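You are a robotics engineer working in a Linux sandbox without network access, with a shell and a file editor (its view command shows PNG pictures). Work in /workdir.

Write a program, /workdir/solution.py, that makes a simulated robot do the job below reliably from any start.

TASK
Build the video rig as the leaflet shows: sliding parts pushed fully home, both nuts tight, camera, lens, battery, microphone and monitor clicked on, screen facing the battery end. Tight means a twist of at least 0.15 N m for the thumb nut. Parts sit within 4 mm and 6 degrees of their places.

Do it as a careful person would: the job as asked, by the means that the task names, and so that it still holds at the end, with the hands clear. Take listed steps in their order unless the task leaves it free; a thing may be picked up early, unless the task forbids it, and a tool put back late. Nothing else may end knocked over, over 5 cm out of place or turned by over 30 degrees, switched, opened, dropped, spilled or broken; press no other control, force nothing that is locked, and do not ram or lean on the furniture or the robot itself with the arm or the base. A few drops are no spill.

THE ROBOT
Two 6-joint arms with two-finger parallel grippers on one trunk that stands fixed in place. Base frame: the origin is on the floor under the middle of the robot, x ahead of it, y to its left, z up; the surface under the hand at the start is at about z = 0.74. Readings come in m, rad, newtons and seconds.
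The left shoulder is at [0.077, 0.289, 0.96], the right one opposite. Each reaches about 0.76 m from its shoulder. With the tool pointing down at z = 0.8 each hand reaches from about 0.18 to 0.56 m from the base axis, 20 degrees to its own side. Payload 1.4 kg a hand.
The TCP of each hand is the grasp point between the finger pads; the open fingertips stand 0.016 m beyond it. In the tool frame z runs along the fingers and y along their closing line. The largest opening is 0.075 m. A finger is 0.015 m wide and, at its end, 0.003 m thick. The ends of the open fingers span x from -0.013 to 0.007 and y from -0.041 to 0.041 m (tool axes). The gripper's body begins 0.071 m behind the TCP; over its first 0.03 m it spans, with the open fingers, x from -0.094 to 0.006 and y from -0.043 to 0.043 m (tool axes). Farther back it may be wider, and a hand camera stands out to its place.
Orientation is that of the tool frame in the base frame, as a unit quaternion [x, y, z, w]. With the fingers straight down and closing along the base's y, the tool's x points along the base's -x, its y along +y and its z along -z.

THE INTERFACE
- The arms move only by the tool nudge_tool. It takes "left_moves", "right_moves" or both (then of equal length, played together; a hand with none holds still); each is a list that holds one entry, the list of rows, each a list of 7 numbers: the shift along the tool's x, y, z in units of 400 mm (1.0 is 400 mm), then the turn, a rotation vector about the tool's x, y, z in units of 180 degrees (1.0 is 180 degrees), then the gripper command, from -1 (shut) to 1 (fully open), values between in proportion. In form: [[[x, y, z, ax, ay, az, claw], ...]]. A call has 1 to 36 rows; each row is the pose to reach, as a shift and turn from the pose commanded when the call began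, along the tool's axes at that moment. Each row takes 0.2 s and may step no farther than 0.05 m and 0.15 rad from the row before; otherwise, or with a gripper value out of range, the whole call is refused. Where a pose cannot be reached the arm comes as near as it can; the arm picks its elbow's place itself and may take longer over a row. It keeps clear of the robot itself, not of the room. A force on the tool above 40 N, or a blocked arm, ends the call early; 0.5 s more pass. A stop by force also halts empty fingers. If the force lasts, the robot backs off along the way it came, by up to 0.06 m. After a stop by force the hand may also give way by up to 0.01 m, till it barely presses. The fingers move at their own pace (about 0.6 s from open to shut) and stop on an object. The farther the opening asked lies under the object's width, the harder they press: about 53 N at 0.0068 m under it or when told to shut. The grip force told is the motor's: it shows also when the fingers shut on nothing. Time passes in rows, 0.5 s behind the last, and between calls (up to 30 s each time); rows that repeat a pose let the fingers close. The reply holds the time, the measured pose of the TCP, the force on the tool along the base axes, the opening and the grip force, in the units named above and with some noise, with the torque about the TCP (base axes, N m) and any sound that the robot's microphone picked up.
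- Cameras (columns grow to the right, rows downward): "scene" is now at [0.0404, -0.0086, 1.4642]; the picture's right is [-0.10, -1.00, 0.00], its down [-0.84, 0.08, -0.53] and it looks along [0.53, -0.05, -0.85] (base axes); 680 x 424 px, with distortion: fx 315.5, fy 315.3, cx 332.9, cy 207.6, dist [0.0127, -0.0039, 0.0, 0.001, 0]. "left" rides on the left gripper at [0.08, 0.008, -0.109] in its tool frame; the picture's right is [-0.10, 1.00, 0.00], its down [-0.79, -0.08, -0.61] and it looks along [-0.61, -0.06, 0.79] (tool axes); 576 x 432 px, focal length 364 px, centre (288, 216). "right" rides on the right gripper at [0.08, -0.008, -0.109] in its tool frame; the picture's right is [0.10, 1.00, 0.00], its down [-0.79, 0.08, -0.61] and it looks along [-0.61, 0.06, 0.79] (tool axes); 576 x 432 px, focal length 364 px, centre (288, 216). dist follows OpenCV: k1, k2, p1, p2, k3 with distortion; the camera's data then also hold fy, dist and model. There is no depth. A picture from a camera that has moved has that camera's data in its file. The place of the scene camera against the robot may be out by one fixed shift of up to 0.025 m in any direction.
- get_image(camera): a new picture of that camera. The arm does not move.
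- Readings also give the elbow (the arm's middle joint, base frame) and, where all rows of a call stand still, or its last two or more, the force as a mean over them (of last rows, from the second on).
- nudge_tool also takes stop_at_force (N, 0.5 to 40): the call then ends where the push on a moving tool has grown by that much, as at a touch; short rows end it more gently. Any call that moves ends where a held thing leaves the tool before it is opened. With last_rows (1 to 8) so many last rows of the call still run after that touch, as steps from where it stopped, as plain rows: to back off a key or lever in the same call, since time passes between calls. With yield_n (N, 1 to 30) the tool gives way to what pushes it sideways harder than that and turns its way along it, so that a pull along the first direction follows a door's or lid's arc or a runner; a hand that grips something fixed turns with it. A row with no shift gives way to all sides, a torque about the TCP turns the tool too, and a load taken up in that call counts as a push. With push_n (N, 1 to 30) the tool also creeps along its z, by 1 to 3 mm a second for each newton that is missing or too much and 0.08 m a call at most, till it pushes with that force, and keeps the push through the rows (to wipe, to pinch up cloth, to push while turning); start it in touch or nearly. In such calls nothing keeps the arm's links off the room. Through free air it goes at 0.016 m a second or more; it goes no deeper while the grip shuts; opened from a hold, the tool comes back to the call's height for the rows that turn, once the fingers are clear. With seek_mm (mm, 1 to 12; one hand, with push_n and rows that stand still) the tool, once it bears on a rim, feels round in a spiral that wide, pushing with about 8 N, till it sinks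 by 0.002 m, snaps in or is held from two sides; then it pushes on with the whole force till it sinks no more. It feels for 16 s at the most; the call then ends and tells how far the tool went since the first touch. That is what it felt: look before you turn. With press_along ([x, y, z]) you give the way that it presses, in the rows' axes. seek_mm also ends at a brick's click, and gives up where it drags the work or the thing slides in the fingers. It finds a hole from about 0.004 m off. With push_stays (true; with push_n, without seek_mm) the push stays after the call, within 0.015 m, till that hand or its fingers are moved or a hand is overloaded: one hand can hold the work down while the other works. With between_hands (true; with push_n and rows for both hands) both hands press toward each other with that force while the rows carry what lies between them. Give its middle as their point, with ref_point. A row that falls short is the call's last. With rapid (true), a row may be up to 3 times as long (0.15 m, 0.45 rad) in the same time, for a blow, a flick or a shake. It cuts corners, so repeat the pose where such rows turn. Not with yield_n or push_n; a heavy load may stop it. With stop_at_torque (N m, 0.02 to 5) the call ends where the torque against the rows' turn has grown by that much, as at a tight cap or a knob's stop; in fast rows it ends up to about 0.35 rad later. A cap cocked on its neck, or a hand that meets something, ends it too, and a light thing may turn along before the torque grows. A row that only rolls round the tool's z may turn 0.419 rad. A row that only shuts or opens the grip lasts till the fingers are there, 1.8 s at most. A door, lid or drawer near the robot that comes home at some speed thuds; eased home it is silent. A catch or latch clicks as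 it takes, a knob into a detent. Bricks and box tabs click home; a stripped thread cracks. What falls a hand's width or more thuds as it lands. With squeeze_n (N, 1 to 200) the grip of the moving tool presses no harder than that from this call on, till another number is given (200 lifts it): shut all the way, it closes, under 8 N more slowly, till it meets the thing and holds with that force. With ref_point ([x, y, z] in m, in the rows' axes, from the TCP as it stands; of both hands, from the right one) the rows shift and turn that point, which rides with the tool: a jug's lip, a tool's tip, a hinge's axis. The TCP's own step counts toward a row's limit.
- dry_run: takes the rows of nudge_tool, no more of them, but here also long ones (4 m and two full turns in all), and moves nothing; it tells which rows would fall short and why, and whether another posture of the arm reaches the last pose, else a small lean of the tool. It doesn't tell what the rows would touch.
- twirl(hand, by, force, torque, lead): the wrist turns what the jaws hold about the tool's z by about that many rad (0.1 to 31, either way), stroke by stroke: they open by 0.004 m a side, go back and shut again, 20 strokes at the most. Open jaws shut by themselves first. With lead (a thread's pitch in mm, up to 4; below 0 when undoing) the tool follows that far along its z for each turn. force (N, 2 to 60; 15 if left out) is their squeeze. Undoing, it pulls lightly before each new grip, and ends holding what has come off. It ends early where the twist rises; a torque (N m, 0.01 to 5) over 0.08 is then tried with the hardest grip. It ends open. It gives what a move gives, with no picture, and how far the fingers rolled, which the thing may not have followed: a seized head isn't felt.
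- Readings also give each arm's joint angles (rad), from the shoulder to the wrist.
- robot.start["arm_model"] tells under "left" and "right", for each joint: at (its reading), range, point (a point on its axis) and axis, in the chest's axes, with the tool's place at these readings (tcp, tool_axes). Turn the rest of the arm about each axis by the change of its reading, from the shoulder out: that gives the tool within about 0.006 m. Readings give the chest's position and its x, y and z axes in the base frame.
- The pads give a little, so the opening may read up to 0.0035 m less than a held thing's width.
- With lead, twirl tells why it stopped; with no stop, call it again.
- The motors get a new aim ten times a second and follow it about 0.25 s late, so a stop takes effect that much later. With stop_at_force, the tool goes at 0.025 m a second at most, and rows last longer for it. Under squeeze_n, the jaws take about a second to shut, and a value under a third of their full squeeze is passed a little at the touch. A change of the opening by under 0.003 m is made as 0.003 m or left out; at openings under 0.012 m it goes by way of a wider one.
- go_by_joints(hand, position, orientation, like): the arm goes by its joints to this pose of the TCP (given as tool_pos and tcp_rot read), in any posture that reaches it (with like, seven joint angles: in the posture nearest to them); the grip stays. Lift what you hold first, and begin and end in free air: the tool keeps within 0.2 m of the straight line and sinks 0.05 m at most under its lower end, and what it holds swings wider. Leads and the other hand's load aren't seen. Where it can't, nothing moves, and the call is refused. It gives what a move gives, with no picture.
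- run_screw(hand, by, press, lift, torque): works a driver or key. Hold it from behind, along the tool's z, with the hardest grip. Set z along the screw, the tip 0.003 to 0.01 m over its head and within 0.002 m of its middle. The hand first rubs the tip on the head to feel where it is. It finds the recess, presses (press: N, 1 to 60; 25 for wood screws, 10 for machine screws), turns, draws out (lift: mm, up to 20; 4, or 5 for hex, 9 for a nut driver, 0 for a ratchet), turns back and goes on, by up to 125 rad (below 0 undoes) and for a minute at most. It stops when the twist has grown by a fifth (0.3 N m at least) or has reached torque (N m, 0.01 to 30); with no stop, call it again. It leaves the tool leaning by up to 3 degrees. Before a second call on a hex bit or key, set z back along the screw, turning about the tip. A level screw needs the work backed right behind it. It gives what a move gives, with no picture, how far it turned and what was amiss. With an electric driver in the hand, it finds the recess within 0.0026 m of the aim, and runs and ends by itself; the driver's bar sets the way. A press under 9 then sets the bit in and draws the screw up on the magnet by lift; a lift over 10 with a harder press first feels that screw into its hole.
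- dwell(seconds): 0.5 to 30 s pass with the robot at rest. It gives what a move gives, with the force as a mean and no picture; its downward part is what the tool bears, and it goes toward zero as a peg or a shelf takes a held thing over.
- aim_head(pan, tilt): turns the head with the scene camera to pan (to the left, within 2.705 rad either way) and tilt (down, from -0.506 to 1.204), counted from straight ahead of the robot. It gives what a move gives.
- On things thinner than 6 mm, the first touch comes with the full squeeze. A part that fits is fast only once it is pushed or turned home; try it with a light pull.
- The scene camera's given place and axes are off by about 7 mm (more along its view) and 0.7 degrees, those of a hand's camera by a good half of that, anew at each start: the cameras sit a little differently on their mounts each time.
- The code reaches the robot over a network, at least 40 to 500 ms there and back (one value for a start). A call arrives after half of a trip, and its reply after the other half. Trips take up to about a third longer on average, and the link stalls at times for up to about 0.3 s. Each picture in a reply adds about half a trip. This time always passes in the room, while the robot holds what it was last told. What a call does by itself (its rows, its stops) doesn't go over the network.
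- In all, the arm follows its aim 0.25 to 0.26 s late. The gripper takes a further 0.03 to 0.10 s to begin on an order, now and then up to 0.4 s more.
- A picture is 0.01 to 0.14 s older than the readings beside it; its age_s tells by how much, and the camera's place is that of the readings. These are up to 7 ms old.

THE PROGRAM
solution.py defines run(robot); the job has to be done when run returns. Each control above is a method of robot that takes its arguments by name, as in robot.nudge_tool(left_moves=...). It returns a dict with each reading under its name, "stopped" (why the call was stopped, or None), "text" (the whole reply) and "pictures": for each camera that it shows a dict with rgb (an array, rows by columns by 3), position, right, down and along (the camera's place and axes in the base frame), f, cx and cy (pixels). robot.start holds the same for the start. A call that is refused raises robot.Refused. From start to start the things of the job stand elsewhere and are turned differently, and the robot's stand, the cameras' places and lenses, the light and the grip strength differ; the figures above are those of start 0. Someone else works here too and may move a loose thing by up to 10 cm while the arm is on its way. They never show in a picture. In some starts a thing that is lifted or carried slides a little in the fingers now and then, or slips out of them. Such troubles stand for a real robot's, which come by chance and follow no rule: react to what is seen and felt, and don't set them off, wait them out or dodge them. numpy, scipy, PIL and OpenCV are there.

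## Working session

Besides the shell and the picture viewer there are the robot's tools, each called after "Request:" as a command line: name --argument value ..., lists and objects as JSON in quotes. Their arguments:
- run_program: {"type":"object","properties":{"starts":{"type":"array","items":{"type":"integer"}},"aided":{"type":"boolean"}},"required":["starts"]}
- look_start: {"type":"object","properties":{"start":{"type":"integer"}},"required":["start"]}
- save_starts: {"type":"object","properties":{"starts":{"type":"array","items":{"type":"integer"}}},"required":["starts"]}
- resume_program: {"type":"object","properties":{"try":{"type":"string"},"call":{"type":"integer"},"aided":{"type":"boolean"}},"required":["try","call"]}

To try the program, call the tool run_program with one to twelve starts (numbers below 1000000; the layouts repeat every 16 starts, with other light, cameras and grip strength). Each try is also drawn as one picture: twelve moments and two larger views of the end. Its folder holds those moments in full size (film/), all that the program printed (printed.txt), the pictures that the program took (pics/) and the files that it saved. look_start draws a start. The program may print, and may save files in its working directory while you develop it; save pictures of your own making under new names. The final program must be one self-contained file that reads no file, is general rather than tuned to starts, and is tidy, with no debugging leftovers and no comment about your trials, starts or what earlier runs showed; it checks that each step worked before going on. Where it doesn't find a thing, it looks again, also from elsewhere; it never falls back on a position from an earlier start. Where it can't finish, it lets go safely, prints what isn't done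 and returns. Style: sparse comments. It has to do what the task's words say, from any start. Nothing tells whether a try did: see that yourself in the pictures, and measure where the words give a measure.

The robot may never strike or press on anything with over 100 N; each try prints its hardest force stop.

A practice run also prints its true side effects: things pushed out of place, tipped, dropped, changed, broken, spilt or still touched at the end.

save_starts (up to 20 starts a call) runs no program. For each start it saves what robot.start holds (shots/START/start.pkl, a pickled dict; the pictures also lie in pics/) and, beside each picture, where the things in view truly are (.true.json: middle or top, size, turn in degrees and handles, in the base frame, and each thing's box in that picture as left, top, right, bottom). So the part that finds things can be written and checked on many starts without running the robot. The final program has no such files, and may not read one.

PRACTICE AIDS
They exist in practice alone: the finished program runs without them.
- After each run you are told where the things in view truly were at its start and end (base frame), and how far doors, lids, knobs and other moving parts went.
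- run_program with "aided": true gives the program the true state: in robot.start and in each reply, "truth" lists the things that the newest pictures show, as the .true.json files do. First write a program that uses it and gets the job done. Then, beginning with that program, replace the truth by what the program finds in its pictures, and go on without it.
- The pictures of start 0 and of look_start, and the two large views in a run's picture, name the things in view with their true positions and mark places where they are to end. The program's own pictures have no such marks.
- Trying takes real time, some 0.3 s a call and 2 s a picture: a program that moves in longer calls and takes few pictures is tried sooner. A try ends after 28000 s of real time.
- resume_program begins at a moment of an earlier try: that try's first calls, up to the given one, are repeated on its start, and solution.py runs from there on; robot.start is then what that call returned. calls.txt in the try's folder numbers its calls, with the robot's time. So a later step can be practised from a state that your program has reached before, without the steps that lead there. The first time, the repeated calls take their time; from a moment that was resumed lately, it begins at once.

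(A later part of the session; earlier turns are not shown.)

```bash
cd /workdir/dev; cat arm.py build.py
```

```text
import contextlib
import re
from space import *

STIFFNESS = np.array([80., 80, 80, 12, 10, 10])
FRICTION = np.array([4, 12, 8, 8, 7, 7]) / 1000
SHAKE = np.array([12, 22, -20, 20, 18, 18]) / 1000
FULL, FLEX = 0.075, 0.0003
Q_LOW = np.maximum(Q_MIN, [-9, -9, FORE_BEND + 0.08, -9, -9, -9])
# An arm differs from its readings by six joint offsets, three shares of the droop and a shift as a whole.
USUAL_ERRORS = np.array([0, -8, 0, 0, 0, 0, 1, 0, 0, 0, 0, 0]) / 1000
ERROR_SPREAD = np.array([6, 9, 7, 50, 35, 40, 0.6, 0.8, 1, 15, 10, 8]) / 1000


class Trouble(Exception):
    pass


class Hopeless(Trouble):
    """A trouble that another try would not mend."""


class Missing(Trouble):
    """A thing is not where it was thought to be, and has to be looked for."""

    def __init__(self, thing):
        super().__init__(f'the {thing.name} is not where it was')
        thing.astray = True


def picture_pose(picture):
    axes = np.array([picture[k] for k in ('right', 'down', 'along')]).T
    return pose(Rot.from_matrix(axes).as_matrix(), picture['position'])


def droop(q):
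    """Rough gravity moments at the shoulder, elbow and wrist."""
    wrist = 1.6 * np.sin(q[..., 1] + q[..., 2] + q[..., 3])
    elbow = wrist + 4.8 * np.sin(q[..., 1] + q[..., 2] - FORE_BEND)
    return np.stack([elbow + 7.6 * np.sin(q[..., 1]), elbow, wrist], -1)


class Arm:
    """One arm. Poses and joint angles are the true ones, as far as the calibration knows them."""

    def __init__(self, robot, side):
        self.robot, self.side = robot, side
        self.errors = USUAL_ERRORS
        self.bias, self.opening, self.load, self.held, self.blocks = np.zeros(6), FULL, None, None, {}
        self.note(robot.start)
        self.lose_step()
        self.parked = self.busy = self.clicked = False
        picture = robot.start['pictures'][side]
        self.mount = inv(self.aim) @ picture_pose(picture)
        J = self.sensitivity(self.read, self.aim[:3, 3])[:3] / [[0.002], [0.005], [0.002]]
        # Whatever the joints' errors, the fingertips read within some millimetres of their true place.
        self.tip_firmness = J.T @ J

    def note(self, reply):
        s, self.reply = self.side, reply
        q = np.delete(reply[s + '_joint angles'], 2)
        J = jacobian(s, q)[:3]
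        self.read = q + J.T @ np.linalg.solve(J @ J.T + 0.02 * np.eye(3), reply[s + '_tool_pos'] - fk(s, q)[:3, 3])
        self.width, self.force = reply[s + '_gripper_width'], np.array(reply[s + '_wrist_force'])

    def error_at(self, q):
        e = np.broadcast_to(self.errors[:6], q.shape).copy()
        e[..., 1:4] += self.errors[6:9] * droop(q)
        return e

    def sensitivity(self, read, point):
        """How a point of the tool shifts and turns with the errors."""
        J = jacobian(self.side, read + self.error_at(read), point - self.errors[9:])
        return np.hstack([J, J[:, 1:4] * droop(read), np.eye(6)[:, :3]])

    def at(self, q):
        return shift(*self.errors[9:]) @ fk(self.side, q)

    @property
    def q(self):
        return self.read + self.error_at(self.read)

    @property
    def tool(self):
        return self.at(self.q)

    M = tool

    @property
    def twist(self):
        """The torque about the tool's z, by how far the last joint lags."""
        return -SIDE[self.side] * STIFFNESS[5] * (ik_all(self.side, self.aim) - self.read)[5]

    def balls(self, q, opening=None):
        opening = opening or (self.width if self.held else max(self.width, self.opening))
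        return np.vstack([placed(self.at(q), hand_shape(self.side, round(1000 * opening))),
                          placed(shift(*self.errors[9:]), link_balls(self.side, q))])

    def solve(self, M):
        """True joint angles for tool poses, and how much slack they leave."""
        q = ik_all(self.side, shift(*-self.errors[9:]) @ np.asarray(M))
        return q, np.minimum(slack(q - self.error_at(q)), slack(q) + 0.05)

    def eased(self, M):
        """The tool pose, tilted outward as far as it takes to reach it."""
        across = unit(np.cross(M[:3, 3] - root(self.side), Z))
        poses = [pose(rexp(across * tilt) @ M[:3, :3], M[:3, 3]) for tilt in np.arange(0, 0.45, 0.04)]
        return poses[np.argmax(np.minimum(self.solve(poses)[1], 0.02))]

    def send(self, poses, **options):
        rows = []
        for M in poses:
            twist = twist_between(self.aim, M)
            rows.append([*(twist[:3] / 0.4).tolist(), *(twist[3:] / PI).tolist(), float(2 * self.opening / FULL - 1)])
        self.note(self.robot.nudge_tool(**{self.side + '_moves': [rows]}, **options))
        start, self.aim, text = self.aim, poses[-1], self.reply['text']
        self.clicked |= 'heard' in text and 'snap' in text
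        [dbg('TEXT', l.split('arm can:')[-1].replace('(1 is at the shoulder)', '')[:110], len(rows)) for l in self.reply['text'].split('\n') if l and not l.startswith(('left_', 'right_', 'chest', 'head', 'clock', 'stop')) and 'joints allow' not in l]
        if self.reply['stopped']:
            self.lose_step()
            raise Trouble(f'the {self.side} arm {self.reply["stopped"]}')
        met = re.search(r'row (\d+): the arm would meet ([^;]*); short by ([\d.]+) m', text)
        short = re.search(r'as far as the arm can:([^(]*)', text)
        if met:
            # The call has ended within that row.
            before, M = [start, *poses][int(met[1]) - 1:][:2]
            self.aim = between(M, before, min(float(met[3]) / (gap(before, M)[0] + 1e-9), 1))
            self.last = ik_all(self.side, self.aim)
            self.last, self.in_step = self.last + self.error_at(self.last) - self.bias, False
            if gap(self.aim, poses[-1])[0] > 0.015:
                raise Trouble(f'the {self.side} arm would meet {met[2]}')
        elif short and str(len(rows)) in re.findall(r'\d+', short[1]):
            self.lose_step()
            if gap(self.aim, poses[-1])[0] > 0.015:
                raise Trouble(f'the {self.side} arm fell short')
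        elif short:
            self.in_step = False

    def lose_step(self):
        self.aim, self.goal, self.last, self.in_step = fk(self.side, self.read), self.tool, self.q, False

    def get_in_step(self):
        """Makes the robot's commanded pose known again. Needs free air."""
        if not self.in_step:
            aim = self.command(self.q)
            with contextlib.suppress(self.robot.Refused):
                self.note(self.robot.go_by_joints(hand=self.side, position=aim[:3, 3].tolist(),
                                                  orientation=Rot.from_matrix(aim[:3, :3]).as_quat().tolist()))
                self.aim, self.in_step = aim, True
                if self.reply['stopped']:
                    self.lose_step()

    def yield_to(self, q, force, point):
        """Joint offsets with which the soft arm exerts this force, and maybe torque, at this point of the tool."""
        return jacobian(self.side, q, apply(fk(self.side, q), point))[:len(force)].T @ force / STIFFNESS

    def command(self, q):
        """The pose to ask of the robot for these joint angles, with the load's weight made up for."""
        aim = q - self.error_at(q) + self.bias
        if self.load:
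            weight, centre = self.load
            aim = aim + self.yield_to(q, weight * Z, centre)
        return fk(self.side, np.clip(aim, Q_LOW + 0.004, Q_MAX - 0.004))

    def play(self, qs, **options):
        """Commands these joint angles, a row each."""
        poses, self.last = [self.aim], qs[-1]
        for q in qs:
            poses += line(poses[-1], self.command(q), 0.048, 0.145)
        poses = poses[1:]
        while poses:
            n = next((i for i, M in enumerate(poses) if i == 36 or gap(self.aim, M)[1] > 2.7), len(poses))
            self.send(poses[:n], **options)
            poses = poses[n:] and line(self.aim, poses[n], 0.049, 0.148) + poses[n + 1:]

    def shaken(self, q):
        """Rows that shake the joints' friction out around q."""
        return [q + SHAKE * (-0.72) ** i for i in range(7)] + [q]

    def follow(self, poses, shake=False, **options):
        q, room = self.solve([self.goal, *poses])
        if room[1:].min() < -0.02:
            raise Trouble(f'the {self.side} arm cannot reach')
        q[0] = np.where(np.isnan(q[0]), q[1], q[0])
        self.goal = poses[-1]
        ahead = q[1:] + FRICTION * np.tanh(np.diff(q, axis=0) / 0.002)
        self.play([*ahead, *(self.shaken(q[-1]) if shake else [])], **options)

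    def slide(self, M, step=0.015, shake=False):
        self.follow(line(self.goal, M, step, 4 * step + 0.02), shake)

    def correct(self, within, point=np.zeros(3), tries=3):
        """Corrects the aim until the point of the tool reads within so much of its goal."""
        q = self.solve(self.goal)[0]
        for _ in range(tries):
            if np.linalg.norm(apply(self.tool, point) - apply(self.goal, point)) < within:
                break
            self.bias = np.clip(self.bias + 0.6 * (q - self.q), -0.04, 0.04)
            self.play(self.shaken(q))

    def settle(self, M, within=0.0015, point=np.zeros(3)):
        self.slide(M, shake=True)
        self.correct(within, point)

    def lean(self, M, force, point, rows=4, wiggle=0.0, stir=()):
        """Aims at M and adds a force at a point of the tool. It may shake the joints, and stir through other poses."""
        q, room = self.solve(M)
        if room < -0.05:
            raise Trouble(f'the {self.side} arm cannot reach')
        end = q + self.yield_to(q, force, point)
        qs = [*np.linspace(self.last, end, rows + 1)[1:], *(end + np.nan_to_num(self.solve(S)[0] - q) for S in stir)]
        self.goal = M
        self.play([p + wiggle * SHAKE * (-1) ** i for i, p in enumerate(qs + [end])] + [end] if wiggle else qs)

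    def grip(self, opening, **options):
        self.opening = float(np.clip(opening, 0, FULL))
        self.send([self.aim], **options)

    def picture(self):
        return self.robot.get_image(camera=self.side)['pictures'][self.side]

    def view(self):
        return HandView(self, self.picture(), self.read, self.width)


class HandView(View):
    """A view whose pose follows the arm's calibration."""

    def __init__(self, arm, picture, read, width):
        key = round(width / 0.002)
        if key not in arm.blocks:
            arm.blocks[key] = hand_depth(picture, arm.side, key * 0.002, arm.mount)
        super().__init__(picture, arm.blocks[key])
        self.arm, self.read, self.errors = arm, read, None
        self.up = self.pose[2, :3]

    @property
    def pose(self):
        if self.errors is not self.arm.errors:
            self.errors = self.arm.errors
            self.known = self.arm.at(self.read + self.arm.error_at(self.read)) @ self.arm.mount
            self.up = self.known[2, :3]
        return self.known
from ground import *

# Shifts of the aim across the way, and how wide the part is stirred there.
PECKS = np.array([(0, 0, 4), (0, 0, 8), (0, 4, 8), (0, -4, 8), (0, 0, 8), (4, 0, 8), (-4, 0, 8)]) / 1000


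def vagueness(view, model, M, others, point):
    """The variances of a model's pose at a point that a view like this would leave."""
    e, info, A = Edges(view, model, M, others, 2, 300), np.linalg.inv(spread(0.003, 0.02)), adjoint(shift(*-point))
    if e.n >= 8:
        J = e.offsets(M)[1] / np.sqrt(1 + 0.4 * np.bincount(e.group)[e.group, None])
        info += J.T @ J
    return np.diag(A @ np.linalg.inv(info) @ A.T)


class Fitter(Preparer):
    """Looks at the rig, and gets a held part into its seat there."""

    def rig(self, *without):
        return rig_model(tuple(step for step in STEPS if step in self.done and step not in without))

    def beside_rig(self, view):
        return self.bodies(*(t for t in self.things if self.base in (t, t.carrier)), view=view)

    def find(self, thing, views, last=None):
        """With parts on it, the base is looked for as the rig, and only around its last spot."""
        if thing is not self.base or not self.done:
            return super().find(thing, views, last)
        model, matches = self.rig(), []
        for view, (x, y, yaw) in itertools.product(views[-3:], RNG.normal(size=(30, 3)) * [0.04, 0.04, 0.2]):
            M = inv(view.pose) @ last.M @ pose(rz(yaw), (x, y, 0))
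            matches.append(Match(view, model, M, doubt(view, model, M, 0.012, 0.1), self.bodies(view=view)))
        best = max(matches, key=lambda m: m.quality * min(m.shown, 0.6))
        if best.quality * min(best.shown, 0.6) > 0.16:
            self.lay(thing, best.place)
        return thing.known

    def vantage(self, arm, step, T):
        """A tool pose near T from which the rig shows well past the hand and its load."""
        thing = arm.held
        held, load, found = [(thing.model, inv(arm.mount) @ thing.offset)], skin_balls(thing.model, thing.offset), []
        for move in itertools.product((-0.12, -0.06, 0, 0.06, 0.12), (-0.1, -0.05, 0, 0.05, 0.1), (0.01, 0.05)):
            q, room = arm.solve(shift(*move) @ T)
            if room > 0.02 and self.clearance(arm, q, self.bodies(thing), load=load) > 0.012:
                variances = vagueness(arm.glance, self.rig(), inv(arm.at(q) @ arm.mount) @ self.base.M, held, step.mouth)
                found.append((variances @ [1, 1, 1, 0.01, 0.01, 0.01] + 5e-5 * np.dot(move, move), move))
        return shift(*min(found, default=(0, 0.01 * Z))[1]) @ T

    def overlook(self, thing, step):
        """Takes an empty hand to where it sees well how deep a part sits on the rig."""
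        B, point, found = self.base.M, apply(thing.offset, thing.model.centre), []
        for arm in self.arms:
            poses = [pose(rexp(RNG.normal(size=3) * 0.25) @ rz(RNG.uniform(-PI, PI)) @ DOWN, thing.centre)
                     @ shift(*RNG.uniform((-0.07, -0.08, -0.2), (0.07, 0.08, -0.07))) for _ in range(150)]
            qs, room = arm.solve(poses)
            for q in qs[room > 0.06][:30]:
                if self.clearance(arm, q, self.bodies(), FULL) > 0.022:
                    M = inv(arm.at(q) @ arm.mount) @ B
                    rig, part = (self.rig(step), M), (thing.model, M @ thing.offset)
                    variances = vagueness(arm.bare, *rig, [part], point) + vagueness(arm.bare, *part, [rig], thing.model.centre)
                    found.append((variances[:3] @ np.abs(step.way) * (1 + 0.5 * arm.parked), arm, q))
        if not found:
            raise Trouble(f'no hand can look at the {step.name}')
        _, arm, q = min(found, key=lambda f: f[0])
        dbg('  overlook', arm.side, round(np.sqrt(_) * 1000, 2), len(found))
        arm.opening = 0
        self.travel(arm, arm.at(q), True)
        return arm

    def see_rig(self, view, model, parts=()):
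        """The rig's match in this view, or None. The parts are on the rig, but not in its model."""
        M = inv(view.pose) @ self.base.M
        others, matches = [(t.model, M @ t.offset) for t in parts] + self.beside_rig(view), []
        for slide, spin in ((0.003, 0.025), (0.012, 0.1)):
            matches.append(Match(view, model, M, doubt(view, model, M, slide, spin), others))
            if matches[-1].score > 0.45:
                break
        match = max(matches, key=lambda m: m.score - 0.08 * matches.index(m))
        dbg('  rig', f'{match.score:.2f} {match.colours:.2f}', match.n, twist_between(M, match.M) * 1000, len(matches)); parts or shot(view, [(model, match.M)] + others)
        if match.score < 0.28 or match.colours < 0.5:
            return None
        if np.trace(match.cov[3:, 3:]) < 0.015 ** 2:
            self.lay(self.base, match.place)
            self.base.carrier.add(match)
            adjust(self.arms, self.spots)
            self.site = self.base.M
        return match

    def see_host(self, view, step, B):
        """The rig's pose as the part that takes the new one shows it, given that it is close to B."""
        host, rest = (rig_model(tuple(s for s in self.done if (s.name == step.host) == k), (step.host == 'base') == k)
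                      for k in (True, False))
        M, A = inv(view.pose) @ B, adjoint(shift(*step.mouth))
        others = [(rest, M)] * bool(rest) + self.beside_rig(view)
        fit = Fit(view, host, M, A @ spread(0.001, 0.004) @ A.T, others)
        dbg('  host', f'{fit.score:.2f}', fit.n, twist_between(M @ shift(*step.mouth), fit.M @ shift(*step.mouth)) * 1000); shot(view, [(host, fit.M)] + others)
        return view.pose @ fit.M

    def see_fitted(self, arm, thing, step):
        """Measures how deep a part sits on the rig. Returns the rig's pose as this hand sees it, or None."""
        view, model = arm.view(), self.rig(step)
        rig = self.see_rig(view, model, [thing])
        M = rig.M if rig else inv(view.pose) @ self.base.M
        A, way = adjoint(inv(thing.offset)), np.r_[step.way, 0, 0, 0] * (0.01 if step.depth > 0.03 else 0.005)
        cov = A @ (rig.cov if rig else doubt(view, model, M, 0.003, 0.02)) @ A.T + spread(0.0007, 0.008) + np.outer(way, way)
        part = Match(view, thing.model, M @ thing.offset, cov, [(model, M)] + self.beside_rig(view))
        twist = twist_between(M @ thing.offset, part.M)
        depth = self.depth(thing, step, self.base.M) + np.linalg.norm(way) * way @ np.linalg.solve(cov, twist)
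        dbg('  fitted', step.name, f'{part.score:.2f} {part.colours:.2f} {part.shown:.2f} depth {depth * 1000:.1f} of {step.depth * 1000}', twist * 1000); shot(view, [(model, M), (thing.model, part.M)])
        if part.score * part.colours < 0.25:
            return None
        thing.ride(self.base, step.at(min(depth, step.depth + 0.002)))
        return part.place @ inv(thing.offset)

    def depth(self, thing, step, B):
        """How far the part's leading point is past the mouth of its seat."""
        return (apply(inv(B) @ thing.M, step.lead) - step.mouth) @ step.way

    def poise(self, arm, step, B, aside=np.zeros(3), within=0.0007):
        offset = arm.held.offset
        arm.settle(B @ shift(*aside) @ step.at(-0.005) @ inv(offset), within, apply(offset, step.lead))

    def push(self, arm, thing, step, B, depth, force, aside=np.zeros(3), rows=4, wiggle=0.5, stir=0.0):
        """Aims the part at a depth with a force on top, stirs it so wide, and tells how deep it is then."""
        M, lead = B @ shift(*aside) @ step.at(depth) @ shift(*step.lead), thing.offset @ shift(*step.lead)
        axes, poses = np.array([Y, np.cross(step.way, Y), step.way]), []
        for k, p in enumerate(spiral(stir)):
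            rock = np.linalg.norm(p) * np.array([2.5 * np.sin(1.7 * k), 2.5 * np.cos(1.7 * k), 5 * np.sin(1.25 * k)])
            poses.append(M @ pose(rexp(rock @ axes), p @ axes) @ inv(lead))
        # The filter holds the matte box home while it goes in.
        load = force * step.way + 4 * X * (step.name == 'filter' and force > 0 and depth > 0.01)
        arm.lean(M @ inv(lead), B[:3, :3] @ load, lead[:3, 3], rows, wiggle, poses)
        dbg('  push', round(depth * 1000, 1), force, (apply(inv(B) @ thing.M, step.lead) - step.mouth) * 1000, rlog((inv(B) @ thing.M)[:3, :3]) * 1000, arm.force @ B[:3, :3])
        return self.depth(thing, step, B) - FLEX * force

    def peck(self, arm, step, B, aside, stir):
        """Brings the part up to the mouth of its seat, pushes lightly, and tells how deep it gets."""
        arm.slide(B @ shift(*aside) @ step.at(0.002) @ inv(arm.held.offset), shake=True)
        if stir:
            depth = np.clip(self.depth(arm.held, step, B), 0, 0.002)
            self.push(arm, arm.held, step, B, depth, 2.3, aside, 3, stir=stir)
        return self.push(arm, arm.held, step, B, 0.005, 3, aside, 6)

    def threads(self, arm, step, B):
        """Gives the nut a first turn, and tells whether it withstands a light pull then."""
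        thing, B = arm.held, B @ shift(*(apply(inv(B) @ arm.held.M, step.lead) - step.mouth) * [1, 1, 0])
        arm.slide(B @ step.at(0.005) @ step.twist @ inv(thing.offset), 0.028)
        thing.offset = thing.offset @ inv(step.twist)
        before = self.push(arm, thing, step, B, 0.002, 1)
        if before - self.push(arm, thing, step, B, before - 0.002, -3) < 0.003:
            return True
        thing.offset = thing.offset @ step.twist
        arm.slide(B @ step.at(-0.005) @ inv(thing.offset), 0.028)
        return False

    def enter(self, arm, step, anchor):
        thing = arm.held
        sight = unit(step.mouth - (step.at(0) @ inv(thing.offset) @ arm.mount)[:3, 3])
        hand = placed(step.at(0) @ inv(thing.offset), hand_shape(arm.side, round(1000 * arm.width)))
        side = max(pm(unit(np.cross(step.way, sight))),
                   key=lambda s: body_distance(hand, [(self.rig(), shift(*-0.007 * s))]))
        rim = (X * np.sign(side[0] + 1e-9) if step.name == 'filter' else side) * 0.007
        for attempt, (u, v, stir) in enumerate(PECKS):
            if attempt % 4 == 0:
                self.poise(arm, step, anchor, rim, 0.002)
                view = arm.view()
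                self.check_hold(arm, view)
                B = self.see_host(view, step, anchor)
                # A touch on the rim tells how far the picture misjudges the distance.
                likely, error = 3 * sight * (sight @ step.way) + step.way, self.peck(arm, step, B, rim, 0)
                B = B @ shift(*likely * np.clip(error, -0.004, 0.003) / (likely @ step.way))
                B = B @ shift(*step.way * min(error + 0.004, 0))
                self.push(arm, thing, step, B, -0.005, 0, rim, 3, 0)
            aside = u * side + v * np.cross(step.way, side)
            self.poise(arm, step, B, aside)
            depth = self.peck(arm, step, B, aside, stir)
            if 0.0008 < depth < step.caught:
                depth = self.push(arm, thing, step, B, 0.005, 6, rows=2, stir=0.004)
            if depth > step.caught and (step.name != 'nut' or self.threads(arm, step, B)):
                return B
            self.push(arm, thing, step, B, -0.005, 0, aside, 3, 0)
        raise Trouble(f'the {step.name} does not go on')

    def drive(self, arm, thing, step, B, depth):
        """Slides the part on to this depth, harder and with some rocking where it lags. Tells how deep it gets."""
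        reached, force, stuck = self.depth(thing, step, B), 2, False
        while reached < depth - 0.002 and force <= min(step.force, 12):
            aim, before = min(reached + 0.02, depth), reached
            reached = self.push(arm, thing, step, B, aim, force, rows=int((aim - reached) / 0.003) + 2,
                                stir=0.003 * (stuck and reached < depth - 0.005))
            stuck = reached < before + 0.003
            force += 2 * (stuck or reached < aim - 0.008)
        return reached

    def bring(self, arm, step):
        thing = arm.held
        thing.offset, arm.seat, arm.origin = (M @ inv(arm.grasp.turn) for M in (thing.offset, arm.seat, arm.origin))
        self.travel(arm, self.vantage(arm, step, self.base.M @ step.at(-0.012) @ inv(thing.offset)), True)
        view = arm.view()
        self.check_hold(arm, view)
        rig = self.see_rig(view, self.rig())
        if not rig:
            raise Missing(self.base)
        hand = placed(step.at(step.held) @ inv(thing.offset), hand_shape(arm.side, round(1000 * arm.width)))
        if body_distance(hand, [(self.rig(), np.eye(4))]) < -0.0015:
            raise Trouble(f'the {step.name} has slid in the fingers')
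        B = self.see_host(view, step, rig.place)
        self.travel(arm, B @ step.at(-0.012) @ inv(thing.offset))
        return B
```

```bash
cd /workdir/dev; cat skills.py motion.py; cat fin.py tr.py
```

```text
from plan import *

WEIGHT = dict(rod=1.7, focus=1.7, camera=5.7, lens=2.3, matte=2.2, battery=2.0, filter=0.7, plate=2.5, nut=0.3, mic=1.6,
              monitor=2.0)


def spiral(width):
    r = width * np.sqrt(np.linspace(0, 1, int(width / 0.0003)))
    return np.column_stack([r * np.cos(2400 * r), r * np.sin(2400 * r), 0 * r])


class Handler(Planner):
    """Picks things up and puts them down."""

    def away(self, arm, T, way, load=None):
        """A tool pose moved along the way until the hand and its load are clear of everything."""
        bodies, best = self.bodies(arm.held), shift(*0.03 * way) @ T
        for distance in (0.035, 0.045, 0.06, 0.075, 0.09, 0.11):
            M = shift(*distance * way) @ T
            M = arm.eased(M) if load is None else M
            q, room = arm.solve(M)
            if room < 0:
                break
            best = M
            if min(self.clearance(arm, q, bodies, opening, load) for opening in (None, 0.004)) > 0.011:
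                break
        return best

    def inspect(self, arm, thing):
        """Where a lying thing is as this hand sees it."""
        match = self.match(arm.view(), thing, 0.005, 0.08)
        if match.quality < 0.45:
            match = max(match, self.match(match.view, thing, 0.012, 0.2), key=lambda m: m.quality)
        dbg('  see', thing.name, f'{match.quality:.2f} {match.shown:.2f}', twist_between(thing.M, match.place) * 1000, [round(float(preference(match.view, thing.model, match.M, turned(thing.model, match.M, R), self.bodies(thing, view=match.view))), 3) for R in TWINS.get(thing.name, [])]); match.quality < 0.5 and shot(match.view, [(thing.model, match.M)] + self.bodies(thing, view=match.view))
        if match.score * match.colours < 0.32 or match.shown < 0.2:
            raise Missing(thing)
        R = self.best_twin(thing, [match], 0.033 if thing.name == 'battery' else 0.02)
        if R is not None:
            self.lay(thing, turned(thing.model, match.place, R))
            raise Trouble(f'the {thing.name} lies the other way round')
        if gap(match.place, thing.M)[0] > 0.008:
            self.lay(thing, match.place)
        thing.carrier.add(match)
        adjust(self.arms, self.spots)
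        for other in self.things:
            if other.loose and other is not thing and not other.trusted and self.gone(other, [match.view]):
                raise Missing(other)
        return match.place

    def check_hold(self, arm, view):
        """Measures how the held thing sits in the fingers. Only a clearly different and better fit counts as a slip."""
        thing, A, others = arm.held, adjoint(inv(arm.seat)), self.bodies(arm.held, view=view)
        tight, *loose = (Match(view, thing.model, inv(arm.mount) @ arm.seat,
                               A @ np.diag(np.array([slide, 0.6, slide, 8, turn, 8]) / 1000) ** 2 @ A.T, others)
                         for slide, turn in ((1, 12), (3, 70), (7, 250)))
        best = max(loose, key=lambda m: m.score * m.colours)
        dbg('  hold', thing.name, *(f'{m.score:.2f}/{m.colours:.2f}' for m in (tight, *loose)), tight.n, twist_between(inv(arm.seat), inv(arm.mount @ tight.M)) * 1000); tight.score < 0.5 and shot(view, [(thing.model, tight.M)])
        thing.offset = arm.mount @ tight.M
        if best.score * best.colours > tight.score * tight.colours + 0.05:
            if np.percentile(np.abs(best.edges.offsets(tight.M)[0] - best.edges.offsets(best.M)[0]), 95) > 2.5:
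                dbg('  SLIP', twist_between(inv(arm.seat), inv(arm.mount @ best.M)) * 1000); shot(view, [(thing.model, best.M)])
                thing.offset = arm.seat = arm.mount @ best.M

    def take_hold(self, arm, thing, grasp):
        """Shuts the fingers on a thing that lies, and returns its pose as this hand saw it."""
        arm.opening, arm.grasp, arm.in_step, T = grasp.opening, grasp, False, thing.M @ grasp.entry
        back = inv(T) @ self.away(arm, T, -T[:3, 2])
        self.travel(arm, T @ back, True)
        for _ in range(3):
            T = self.inspect(arm, thing) @ grasp.entry
            distance, angle = gap(arm.tool, T @ back)
            arm.slide(T @ back, shake=distance > 0.006 or angle > 0.06)
            if distance < 0.006 and angle < 0.06:
                break
        if grasp.opening - grasp.width < 0.008:
            # With so little room, the fingertips are lined up right before the thing.
            points = apply(inv(grasp.entry), thing.model.skin)
            before = shift(z=points[np.abs(points[:, 0]) < 0.012, 2].min() - 0.021)
            arm.settle(T @ before)
            T = self.inspect(arm, thing) @ grasp.entry
            arm.settle(T @ before, 0.0006, 0.016 * Z)
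            arm.slide(T @ before @ shift(z=0.014), 0.003, True)
        arm.settle(T)
        if gap(arm.tool, T)[0] > 0.008:
            raise Trouble(f'the hand does not get to the {thing.name}')
        off = (inv(T) @ arm.tool)[:3, 3]
        arm.grip(0)
        dbg('  grip', thing.name, round(arm.width * 1000, 1), grasp.width * 1000, off * 1000)
        if not -0.005 < arm.width - grasp.width < 0.003:
            arm.grip(grasp.opening)
            arm.slide(T @ back)
            raise Trouble(f'the grip on the {thing.name} failed')
        arm.seat = inv(grasp.G @ shift(off[0], 0, off[2]))
        return T @ inv(grasp.entry)

    def pick(self, arm, thing, grasp):
        T = self.take_hold(arm, thing, grasp) @ grasp.entry
        arm.held, arm.origin = thing, thing.M
        thing.ride(arm, arm.seat)
        arm.load = WEIGHT[thing.name], apply(thing.offset, thing.model.centre)
        up = self.away(arm, T, Z, skin_balls(thing.model, thing.offset))
        arm.slide(up, 0.01, True)
        J = jacobian(arm.side, arm.q, thing.centre)[2]; dbg('  weight', round(WEIGHT[thing.name] + J[1:3] @ (STIFFNESS * (arm.solve(up)[0] - arm.q))[1:3] / (J[1:3] @ J[1:3]), 1))
        arm.glance = arm.view()
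        self.check_hold(arm, arm.glance)

    def let_go(self, arm, opening):
        arm.held = arm.load = None
        with contextlib.suppress(Trouble):
            arm.lean(arm.tool, 0 * Z, 0 * Z, 3)
        arm.grip(opening, squeeze_n=200)

    def put_down(self, arm, M):
        thing = arm.held
        thing.visited.append(M)
        self.travel(arm, self.away(arm, M @ inv(thing.offset), Z, skin_balls(thing.model, thing.offset)), True)
        self.check_hold(arm, arm.view())
        T = M @ inv(thing.offset)
        arm.slide(shift(z=(arm.goal - T)[2, 3]) @ T)
        arm.slide(shift(z=0.003) @ T, 0.01, True)
        centre = apply(thing.offset, thing.model.centre)
        arm.lean(T, -(3 + WEIGHT[thing.name]) * Z, centre, 4, 0.5)
        if (thing.M - M)[2, 3] > 0.012 and thing.name == 'filter':
            arm.lean(arm.tool, -3 * Z, centre, 3, 0.5, [shift(*p) @ arm.tool for p in spiral(0.008)])
            arm.lean(T, -4 * Z, centre, 8, 0.5)
        dbg('  down', twist_between(M, thing.M) * 1000)
        if (thing.M - M)[2, 3] > 0.012:
            arm.origin = None
            raise Trouble(f'the {thing.name} does not get down')
        self.lay(thing, thing.M)
        self.let_go(arm, arm.grasp.opening)
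        arm.slide(self.away(arm, arm.tool, -T[:3, 2]), 0.01)
        self.inspect(arm, thing)

    def tow(self, arm, thing, grasp, M):
        way = (M - thing.M)[:3, 3]
        self.take_hold(arm, thing, grasp)
        try:
            arm.slide(shift(*way) @ arm.goal, 0.005, True)
        finally:
            self.lay(thing, arm.tool @ arm.seat)
            self.let_go(arm, grasp.opening)
        arm.slide(self.away(arm, arm.tool, -arm.tool[:3, 2]), 0.01)
        self.inspect(arm, thing)

    def carry_out(self, leg, finish=None):
        """Picks the leg's thing up, and puts it down or hands it to finish."""
        dbg(leg.thing.name, leg.arm.side, round(leg.cost, 1), leg.place is not None and leg.place[:3, 3] * 1000, round(np.degrees(np.arccos(-(leg.thing.M @ leg.grasp.G)[2, 2].round(6)))))
        leg.thing.failed.append((leg.arm.side, leg.grasp.G.tobytes()))
        if leg.grasp.tows:
            self.tow(leg.arm, leg.thing, leg.grasp, leg.place)
        else:
            self.pick(leg.arm, leg.thing, leg.grasp)
            finish(leg.arm) if leg.place is None else self.put_down(leg.arm, leg.place)
        leg.thing.failed.pop()

    def set_free(self, arm):
        """After a trouble: gets the hand into free air, and puts down what it still holds."""
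        thing = arm.held
        if thing:
            with contextlib.suppress(Trouble):
                arm.send([arm.aim] * 3)
            if arm.width < max(arm.grasp.width - 0.008, 0.003):
                dbg('  LOST', thing.name, thing.centre * 1000, arm.width)
                self.lay(thing, thing.M)
                arm.held, arm.load, thing.astray = None, None, True
        load = skin_balls(thing.model, thing.offset) if arm.held else None
        arm.goal = arm.tool
        with contextlib.suppress(Trouble):
            arm.slide(self.away(arm, arm.tool, Z if arm.held else unit(Z - arm.tool[:3, 2]), load), 0.01)
        if arm.held:
            self.check_hold(arm, arm.view())
            places = [(arm.origin, 0)] * (arm.origin is not None) + self.placements(thing, outline(lanes(self.site)))
            T = np.array([M for M, _ in places]) @ inv(thing.offset)
            hand = hand_shape(arm.side, round(1000 * arm.grasp.opening))
            costs = strain(arm, T) + [cost + 300 * max(-table_distance(placed(P, hand)), 0) for P, (_, cost) in zip(T, places)]
            for k in np.argsort(costs + 0.3 * RNG.random(len(costs)))[:np.isfinite(costs).sum()]:
                if self.in_the_way(arm, thing, T[k], arm.grasp.opening) == []:
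                    return self.put_down(arm, places[k][0])
            raise Trouble(f'there is no place for the {thing.name}')
import itertools
from world import *

SURVEY = np.array([(0.35, -0.14, 2.03, 1.3, 1.21, 0.48), (0.72, 0.67, 0.83, 1.43, 1.98, -1.57),
                   (0.12, -0.06, 1.78, 1.27, 2.0, -1.41), (0.1, 0.58, 0.89, 1.38, 1.6, -1.7),
                   (-0.64, 0.37, 1.39, 1.28, 1.58, -1.69), (-0.89, 0.37, 1.39, 1.28, 1.58, -1.69),
                   (-0.35, 0.58, 0.89, 1.38, 1.54, 1.7), (-0.11, 0.37, 1.39, 1.28, 1.56, 1.69)])
PARK = np.array([-0.9, -0.1, 1.7, 1.4, PI / 2, 0])
RAISE = np.array([0, -1, 0.2, 0.3, 0, 0])


def bezier(points, t):
    points = np.repeat(np.array(points)[:, None], len(t), 1)
    while len(points) > 1:
        points = points[:-1] + t[:, None] * np.diff(points, axis=0)
    return points[0]


def paced(arm, points):
    """Joint angles along a curve, a row apart, easing in and out."""
    qs = bezier(points, np.linspace(0, 1, 25))
    tips = np.array([arm.at(q)[:3, 3] for q in qs])
    rows = np.maximum(np.linalg.norm(np.diff(tips, axis=0), axis=1) / 0.03, np.abs(np.diff(qs, axis=0)).max(1) / 0.1)
    rows = np.r_[0, np.cumsum(rows + 1e-9)]
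    t = np.linspace(0, 1, int(rows[-1]) + 3)[1:]
    t -= 0.6 * np.sin(2 * PI * t) / (2 * PI)
    return bezier(points, np.interp(t * rows[-1], rows, np.linspace(0, 1, 25)))


class Mover(World):
    """Moves the arms through free air, and looks around."""

    def other(self, arm):
        return self.arms[1 - self.arms.index(arm)]

    def clearance(self, arm, q, bodies, opening=None, load=None, table=True):
        """How far the arm and its load, given as balls in the tool frame, stay from everything."""
        M, balls, other = arm.at(q), arm.balls(q, opening), self.other(arm)
        rooms = [stand_distance(placed(fk(arm.side, q - arm.error_at(q)) @ inv(M), balls))]
        if load is not None:
            balls = np.vstack([balls, placed(M, load)])
            rooms.append(stand_distance(balls) + 0.012)
        if other.busy:
            rooms.append(arm_distance(balls, other.balls(other.q)))
        return min(*rooms, table_distance(balls) if table else 1, leaflet_distance(balls, self.leaflet),
                   body_distance(balls, bodies))

    def route(self, arm, start, end):
        bodies = self.bodies(arm.held)
        load = skin_balls(arm.held.model, arm.held.offset)[::2] if arm.held else None
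        ends = [(arm.at(q)[:3, 3], self.clearance(arm, q, bodies, load=load)) for q in (start, end)]
        lifts = sorted(itertools.product((0, 0.12, 0.25, 0.45, 0.7), repeat=2), key=lambda h: sum(h) + max(h))
        best, most = None, -0.012
        for k in range(150):
            vias = np.array([start, end]) + np.outer(lifts[k % 25], RAISE)
            vias += RNG.normal(size=(2, 6)) * 0.06 * (k // 25)
            vias = np.clip(vias, Q_MIN + 0.1, np.maximum(Q_MAX - 0.1, [start, end]))
            qs, worst = paced(arm, [start, vias[0], vias[0], vias[1], vias[1], end]), 0
            for q in RNG.permutation(qs):
                tip = arm.at(q)[:3, 3]
                wanted = min(0.025, *(room - 0.003 + 0.15 * np.linalg.norm(tip - p) for p, room in ends))
                worst = min(worst, self.clearance(arm, q, bodies, load=load) - wanted)
                if worst <= most:
                    break
            if worst == 0:
                return qs
            if worst > most:
                best, most = qs, worst
        if best is None:
            raise Trouble(f'no free way for the {arm.side} arm')
        return best

    def move(self, arm, q, shake=False):
        arm.get_in_step()
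        arm.bias = np.zeros(6)
        arm.play([*self.route(arm, arm.q, q), *(arm.shaken(q) if shake else [])])
        arm.goal, arm.parked = arm.at(q), False

    def park(self, arm):
        if not arm.parked and not arm.busy:
            self.move(arm, PARK + arm.error_at(PARK))
            arm.parked = True

    def travel(self, arm, M, shake=False):
        q, room = arm.solve(M)
        if room < -0.02:
            raise Trouble(f'the {arm.side} arm cannot reach')
        self.park(self.other(arm))
        self.move(arm, q, shake)

    def sweep(self, arm, poses):
        """Pictures from high above the table, with the readings that belong to them."""
        self.park(self.other(arm))
        shots = []
        for q in poses:
            self.move(arm, q + arm.error_at(q))
            shots.append((arm.picture(), arm.read, arm.width))
            arm.opening = 0
        return shots

    def look_from(self, arm, poses):
        arm.opening = 0
        return [HandView(arm, *shot) for shot in self.sweep(arm, poses)]

    def look_everywhere(self):
        poses = SURVEY + RNG.uniform(-1, 1, SURVEY.shape) * [0.2, 0.05, 0.05, 0.1, 0.2, 0.25]
        return [view for arm in self.arms for view in self.look_from(arm, poses)]

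    def look_around(self, centre, count=3):
        """Views that between them show the table around a point more than once."""
        points = np.r_[centre[:2], TABLE + 0.02] + RNG.normal(size=(150, 3)) * [0.08, 0.08, 0]
        options, seen, chosen = [], np.zeros(len(points)), []
        for arm in self.arms:
            for q in RNG.uniform((-1, -0.3, 0.8, 1.1, 1.2, -1.8), (1.1, 0.8, 2.2, 1.43, 1.95, 1.8), (500, 6)):
                T = arm.at(q + arm.error_at(q))
                P = apply(inv(T @ arm.mount), points)
                if T[2, 3] > TABLE + 0.15 and P[:, 2].min() > 0.05:
                    uv = arm.bare.project(P)
                    shown = arm.bare.inside(uv, 25) & (arm.bare.block_depth(uv) > 1)
                    options.append((arm, q, shown / np.maximum(np.linalg.norm(P, axis=1), 0.33)))
        while options and len(chosen) < count:
            arm, q, shown = options.pop(np.argmax([o[2] @ 0.7 ** seen - 40 * sum(
                np.abs(o[1] - q).max() < 0.6 or o[0] is not arm for arm, q in chosen) for o in options]))
            if self.clearance(arm, q + arm.error_at(q), self.bodies()) > 0.028:
                chosen.append((arm, q))
                seen += shown
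        return [view for arm, q in chosen for view in self.look_from(arm, [q])]

    def search(self, thing):
        """Finds a thing that has left its place, and whatever else has moved around there."""
        views, centre, thing.astray = [], thing.centre, False
        for attempt in range(4):
            views += self.look_everywhere() if attempt % 2 else self.look_around(centre)
            lost = {t: t.carrier for t in self.things if t.loose and t is not thing and self.gone(t, views)}
            lost[thing] = thing.carrier
            for t in lost:
                t.carrier = None
            for t, spot in lost.items():
                found = self.find(t, views, spot)
                t.carrier = t.carrier or spot
                t.trusted = gap(t.M, spot.M)[0] < 0.008
                dbg('  found' if found else '  not found', t.name, t.centre * 1000, 'was', apply(spot.M, t.model.centre) * 1000, t.M[2, :3])
            if found:
                break
        candidates.cache_clear()
        if thing.elusive and not found:
            raise Hopeless(f'the {thing.name} is nowhere to be seen')
        thing.elusive = not found

    def survey(self):
        views = []
        for arm in self.arms:
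            shots = self.sweep(arm, SURVEY)
            first = [(self.robot.start['pictures'][arm.side], None, self.robot.start[arm.side + '_gripper_width'])]
            arm.mount = find_mount(arm.side, [(View(p), width) for p, _, width in first + shots[:2]], arm.mount)
            views += [HandView(arm, *shot) for shot in shots]
            arm.bare = views[-1]
        rough = self.calibrate(views)
        self.things = [Thing(name) for name in KINDS]
        found = self.take_stock(views)
        self.spots = [spot for spot in self.spots if spot not in rough]
        adjust(self.arms, self.spots)
        for _ in range(2):
            if not found:
                views += self.look_everywhere()
                found = self.take_stock(views)
        self.map_table(views)
        candidates.cache_clear()
        if not found:
            raise Trouble('not found: ' + ', '.join(t.name for t in self.things if not t.carrier))
# fin.py RUN.. : true offset (mm, base frame) of sliding parts' middles from their places, at each DONE
from tr import *
from grasps import STEPS
import re
for run in sys.argv[1:]:
    marks=[(int(l.split()[0]),l.split()[2]) for l in open(glob.glob(f'/workdir/runs/{run}/log.txt')[0]) if ' DONE ' in l]
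    out={}; B=None
    for n,T in stream(run):
        b=[t for t in T if t['name']=='rig base']
        if not b: continue
        B=true_pose(b[0])[1]
        for t in T:
            for i,s in enumerate(STEPS):
                if NAMES.get(t['name'])==s.name and s.name in('rod','focus','matte'):
                    d=(apply(inv(B),t['centre'])-apply(s.place,MODELS[s.name].centre))*1000
                    if np.abs(d[1:]).max()<8 and abs(d[0])<15: out.setdefault(i,{}).setdefault(sum(m<=n for m,_ in marks),[]).append(d[0])
    print(run,' | '.join(STEPS[i].name+' '+' '.join(f'{np.mean(v[-3:]):.0f}' for k,v in o.items()) for i,o in sorted(out.items())))
import sys,pickle,glob; sys.path.insert(0,'/workdir/dev')
from data import *
np.set_printoptions(precision=1,suppress=True)
def stream(run):
    f=open(glob.glob(f'/workdir/runs/{run}/truth.pkl')[0],'rb')
    while True:
        try: yield pickle.load(f)
        except EOFError: return
if __name__=='__main__':
    # tr.py RUN name from to : pose in the base's frame whenever it changes
    B=None; seen=set()
    for n,T in stream(sys.argv[1]):
        for t in T:
            if t['name']=='rig base': B=true_pose(t)[1]
        for t in T:
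            k=(tuple(t['centre']),round(t['yaw']))
            if NAMES.get(t['name'])==sys.argv[2] and int(sys.argv[3])<=n<=int(sys.argv[4]) and k not in seen:
                seen.add(k); print(n,(inv(B)@true_pose(t)[1])[:3,3]*1000 if len(sys.argv)<6 else np.array(t['centre'])*1000,t['yaw'],t['tilt'],end='; ')
```

```bash
cd /workdir/dev; export OMP_NUM_THREADS=1 OPENBLAS_NUM_THREADS=1; python fin.py 040_start64 040_start67 040_start68 040_start69 040_start70 040_start72 040_start73 040_start75 040_start76 040_start77 040_start78; ls ../runs/040_start71; awk '$1>=150 && $1<=215' ../runs/040_start71/log.txt | cut -c1-220; sed -n 180,196p ../runs/040_start71/calls.txt | cut -c1-260
```

```text
040_start64 rod -0 1 -0 -0 -2 -1 -2 -2 1 -0 -0 -0 -0 1 1 | rod -0 -0 -0 -0 -1 -2 -2 -2 -2 -2 -3 -3 -0 -0 | focus -1 -1 -1 -1 -1 -1 -1 -3 -3 -4 -4 -1 -1 | matte -1 -1 -1 -1 -1 -1 -1 -1 -1 -1
040_start67 rod -0 -0 -0 -0 -0 -0 -0 -0 -0 -1 -1 -1 -1 0 0 | rod -0 -1 -1 -1 -3 -3 -3 -0 -1 -1 -1 -1 -0 -0 | focus -1 -1 -1 -3 -3 -3 -1 -1 -1 -1 -1 -1 -1 | matte -3 -3 -0 -0 -0 -0 -0 -0 -0 -0
040_start68 rod 0 0 -1 -1 -1 -1 -1 -1 -1 -1 -1 -1 -1 -1 -1 | rod 0 -1 -1 -1 -1 -1 -1 -1 -1 -1 -1 -1 -1 -1 | focus -1 -1 -1 -1 -1 -1 -2 -2 -1 -1 -1 -1 -1 | matte -1 -2 -1 -1 -2 -1 -1 -1 -1 -1
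040_start69 rod -0 -0 -1 -0 -0 -1 -2 -2 -2 -1 -1 -1 -1 -0 -0 | rod 0 -1 -1 -1 -1 -1 -1 -1 -1 -1 -1 -1 -1 -1 | focus -0 -0 -0 -1 -2 -2 -2 -2 -2 -2 -2 -1 -1 | matte 0 -1 -1 -1 -0 -0 -0 -0 -1 -1
040_start70 rod -0 -0 1 1 1 1 1 1 1 -1 -1 -1 1 1 | rod 0 0 0 -0 -0 -0 -0 -0 -1 -1 -1 -0 -0 | focus -1 -1 -1 -1 -1 -1 -1 -2 -2 -2 -2 -1 -1 | matte -2 -2 0 0 -1 -1 -1 -1 -1 -1
040_start72 rod -1 -1 -0 -0 -0 -3 -3 -3 0 0 0 0 0 0 0 | rod -0 -0 -0 -0 -2 -2 -2 -2 -2 -2 -2 -2 -0 -0 | focus -1 -1 -1 -2 -3 -3 -1 -1 -1 -1 -2 -1 -1 | matte -1 -1 -0 -0 -0 -0 -0 -0 -0 -0
040_start73 rod -0 -0 -0 -0 -0 -1 -1 -1 -1 -1 -1 -1 -1 0 0 | rod 1 1 1 1 -0 -0 -0 -0 -0 -0 -0 -0 1 1 | focus -0 -0 -0 -1 -1 -1 -1 -1 -2 -2 -2 -14 | matte -2 -2 -1 -1 -2 -2 -2 -2 0 0
040_start75 rod 1 1 1 1 1 1 1 1 1 1 1 | rod 0 0 0 0 0 0 0 0 -0 -0 | focus -1 -1 -1 -1 -1 -1 -1 -1 -1 | matte -1 -1 -0 -0 -0 -0
040_start76 rod -0 -0 -0 -0 -0 -1 -1 -1 -1 -1 -2 -2 -2 -0 -0 | rod 0 0 0 0 -2 -2 -2 -2 -2 -2 -2 -2 0 0 | focus -1 -1 -1 -2 -2 -2 -1 -1 -1 -1 -1 -1 -1 | matte -0 -0 -0 -0 -0 -1 -1 -1 -0 -0
040_start77 rod -0 -1 0 0 0 -1 -1 -1 -1 -1 -1 -2 -2 0 0 | rod 1 -0 -0 -0 -1 -1 -1 -1 -1 -2 -2 -2 -0 -0 | focus -0 -0 -0 -1 -1 -2 -2 -3 -3 -3 -3 -1 -1 | matte -2 -2 -0 -0 -1 -1 -2 -2 -0 -0
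040_start78 rod -0 -0 -0 -0 -0 -0 -0 -0 -0 -0 -0 -0 -0 -0 -0 | rod 0 0 0 0 0 0 0 0 0 0 0 0 0 0 | focus -0 -0 -0 -0 -0 -0 -0 -0 -1 -1 -1 -0 -0 | matte -1 -1 0 0 0 -1 -1 -1 0 0
calls.txt
ck_00room.pkl
ck_00survey.pkl
ck_01rod.pkl
ck_02rod.pkl
ck_03focus.pkl
ck_04camera.pkl
ck_05lens.pkl
ck_06matte.pkl
ck_07battery.pkl
film
film.png
log.txt
ov000.jpg
ov001.jpg
ov002.jpg
ov003.jpg
ov004.jpg
ov005.jpg
ov006.jpg
ov007.jpg
ov008.jpg
ov009.jpg
ov010.jpg
ov011.jpg
ov012.jpg
ov013.jpg
ov014.jpg
ov015.jpg
ov016.jpg
ov017.jpg
ov018.jpg
ov019.jpg
ov020.jpg
ov021.jpg
ov022.jpg
ov023.jpg
ov024.jpg
ov025.jpg
ov026.jpg
ov027.jpg
ov028.jpg
ov029.jpg
ov030.jpg
ov031.jpg
ov032.jpg
ov033.jpg
ov034.jpg
ov035.jpg
ov036.jpg
ov037.jpg
ov038.jpg
ov039.jpg
ov040.jpg
ov041.jpg
ov042.jpg
ov043.jpg
ov044.jpg
ov045.jpg
ov046.jpg
ov047.jpg
ov048.jpg
ov049.jpg
ov050.jpg
ov051.jpg
pics
printed.txt
solution.py
truth.pkl
152   grip rod 13.7 15.0 [-0.5 -0.6  0.9]
153   weight 0.8
154   hold rod 0.90/1.00 0.90/1.00 0.90/1.00 107 [-0.   0.  -0.  -0.1 -0.9 -1.2]
156   hold rod 0.76/0.98 0.76/0.98 0.75/0.98 108 [-0.  -0.1 -0.   0.1 -2.5 -1.7]
156   rig 0.75 0.96 460 [ -0.9  -4.5   2.2 -15.2   5.7  -2.3] 1
156     [ov7]
156   host 0.75 393 [-0.   0.   0.1 -0.5  0.3  0.2]
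156     [ov8]
159   hold rod 0.69/1.00 0.70/1.00 0.70/1.00 107 [-0.   0.  -0.  -0.  -1.3 -2.3]
159   host 0.72 153 [ 0.7  0.6 -0.  -1.7 -1.9  0.3]
159     [ov9]
161   push 5.0 3 [ 0.9 -7.4  2.8] [-3.6 12.8  1.5] [-3.2  0.2 -0.7]
162   push -5.0 0 [-7.5 -7.4 -4.1] [ 1.  21.8 -1.7] [ 7.3 -0.5 -1.1]
168   push 1.5 2.3 [11.2  0.2  3.1] [  8.6 -39.7   4.6] [-2.4 -0.9 -1.3]
169   push 5.0 3 [12.4 -0.6  3.7] [  4.3 -35.3   1. ] [-3.4  0.8 -1.7]
170   push 32.4 2 [27.7  0.1  2.1] [0.7 7.3 3.1] [ 0.1  0.  -2.2]
171   push 42.0 2 [41.7  0.2  1.2] [-0.9 -4.8  5.1] [ 1.8 -0.9 -2.4]
172   push 41.7 0 [40.1 -1.   0.3] [ 1.   3.1 -1. ] [-7.   1.4 -1.6]
175 push on rod left 0.015 [ 0.  0. -1.] [-1.  0.  0.]
177   rig 0.75 0.91 416 [  0.7  -1.7   3.3 -15.7 -10.2   2.9] 1
177   fitted rod 0.65 0.92 0.60 depth 41.7 of 65.0 [-0.   0.1 -0.  -0.2 -1.3 -1.7]
177     [ov10]
180   push 61.7 2 [66.  -0.4  2.3] [  1.2 -16.    2. ] [-3.8 -0.8  0.8]
181   push 65.0 11 [68.8 -0.2  3.8] [ -2.9 -17.3   6. ] [-7.5  0.6 -1.1]
182   push 65.0 0 [65.   0.5  1.8] [-2.  -0.6  3. ] [-5.3  0.1  0.8]
186   rig 0.74 0.93 512 [  0.4  -2.3   2.5 -14.5  -0.1   0.3] 1
186   fitted rod 0.64 0.89 0.54 depth 65.0 of 65.0 [-0.   0.1 -0.  -0.  -0.8 -3.6]
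186     [ov11]
186 DONE rod real 731 cpu 80 mem 358 sim 391
186 focus left 3.5 [385.  549.5 753. ] 45
189   see focus 0.44 0.88 [ 0.4  0.3 -1.4 -0.1  0.3 -7.6] []
189     [ov12]
191 TROUBLE the left arm stopped in row 10 (left hand): the force on the tool passed its limit at 116 N (the readings are from after the stop); the commanded pose is now the measured one
192 focus left 3.9 [385.  549.5 753. ] 30
195   see focus 0.61 0.94 [ 1.8  0.8 -2.  -1.4 -0.9 -7.2] []
198   grip focus 24.7 24.8 [-0.6  0.5 -0.2]
199   weight 1.3
200   hold focus 0.11/0.52 0.20/0.77 0.27/0.79 252 [-0.2  0.5 -1.3  3.1 11.4  3. ]
200     [ov13]
200   SLIP [   5.1    0.6  -11.9   -2.4 -172.6   10.9]
200     [ov14]
203   hold focus 0.24/0.79 0.24/0.76 0.58/0.87 214 [-0.  -0.   0.3 -4.1  4.4  7.8]
203     [ov15]
203   SLIP [  4.1  -0.5  19.5   4.8 193.5 -16.2]
203     [ov16]
206   down [-0.3  1.1  2.7  8.3  1.6  1.7]
210   see focus 0.67 1.00 [ 2.2 -0.4  1.8 16.  -1.9 -3.9] []
210 focus left 0.0 False 0
213   see focus 0.77 0.89 [-3.   2.7  0.5  8.8  5.3  3.9] []
180 383.5 s nudge_tool
181 385.4 s nudge_tool
182 387.2 s nudge_tool
183 388.6 s nudge_tool
184 389.7 s nudge_tool
185 391.2 s nudge_tool
186 391.3 s get_image
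187 392.5 s go_by_joints
188 398.5 s nudge_tool
189 398.6 s get_image
190 399.8 s nudge_tool
191 402.3 s nudge_tool
192 404.4 s nudge_tool
193 405.4 s go_by_joints
194 409.0 s nudge_tool
195 409.1 s get_image
196 410.2 s nudge_tool
```

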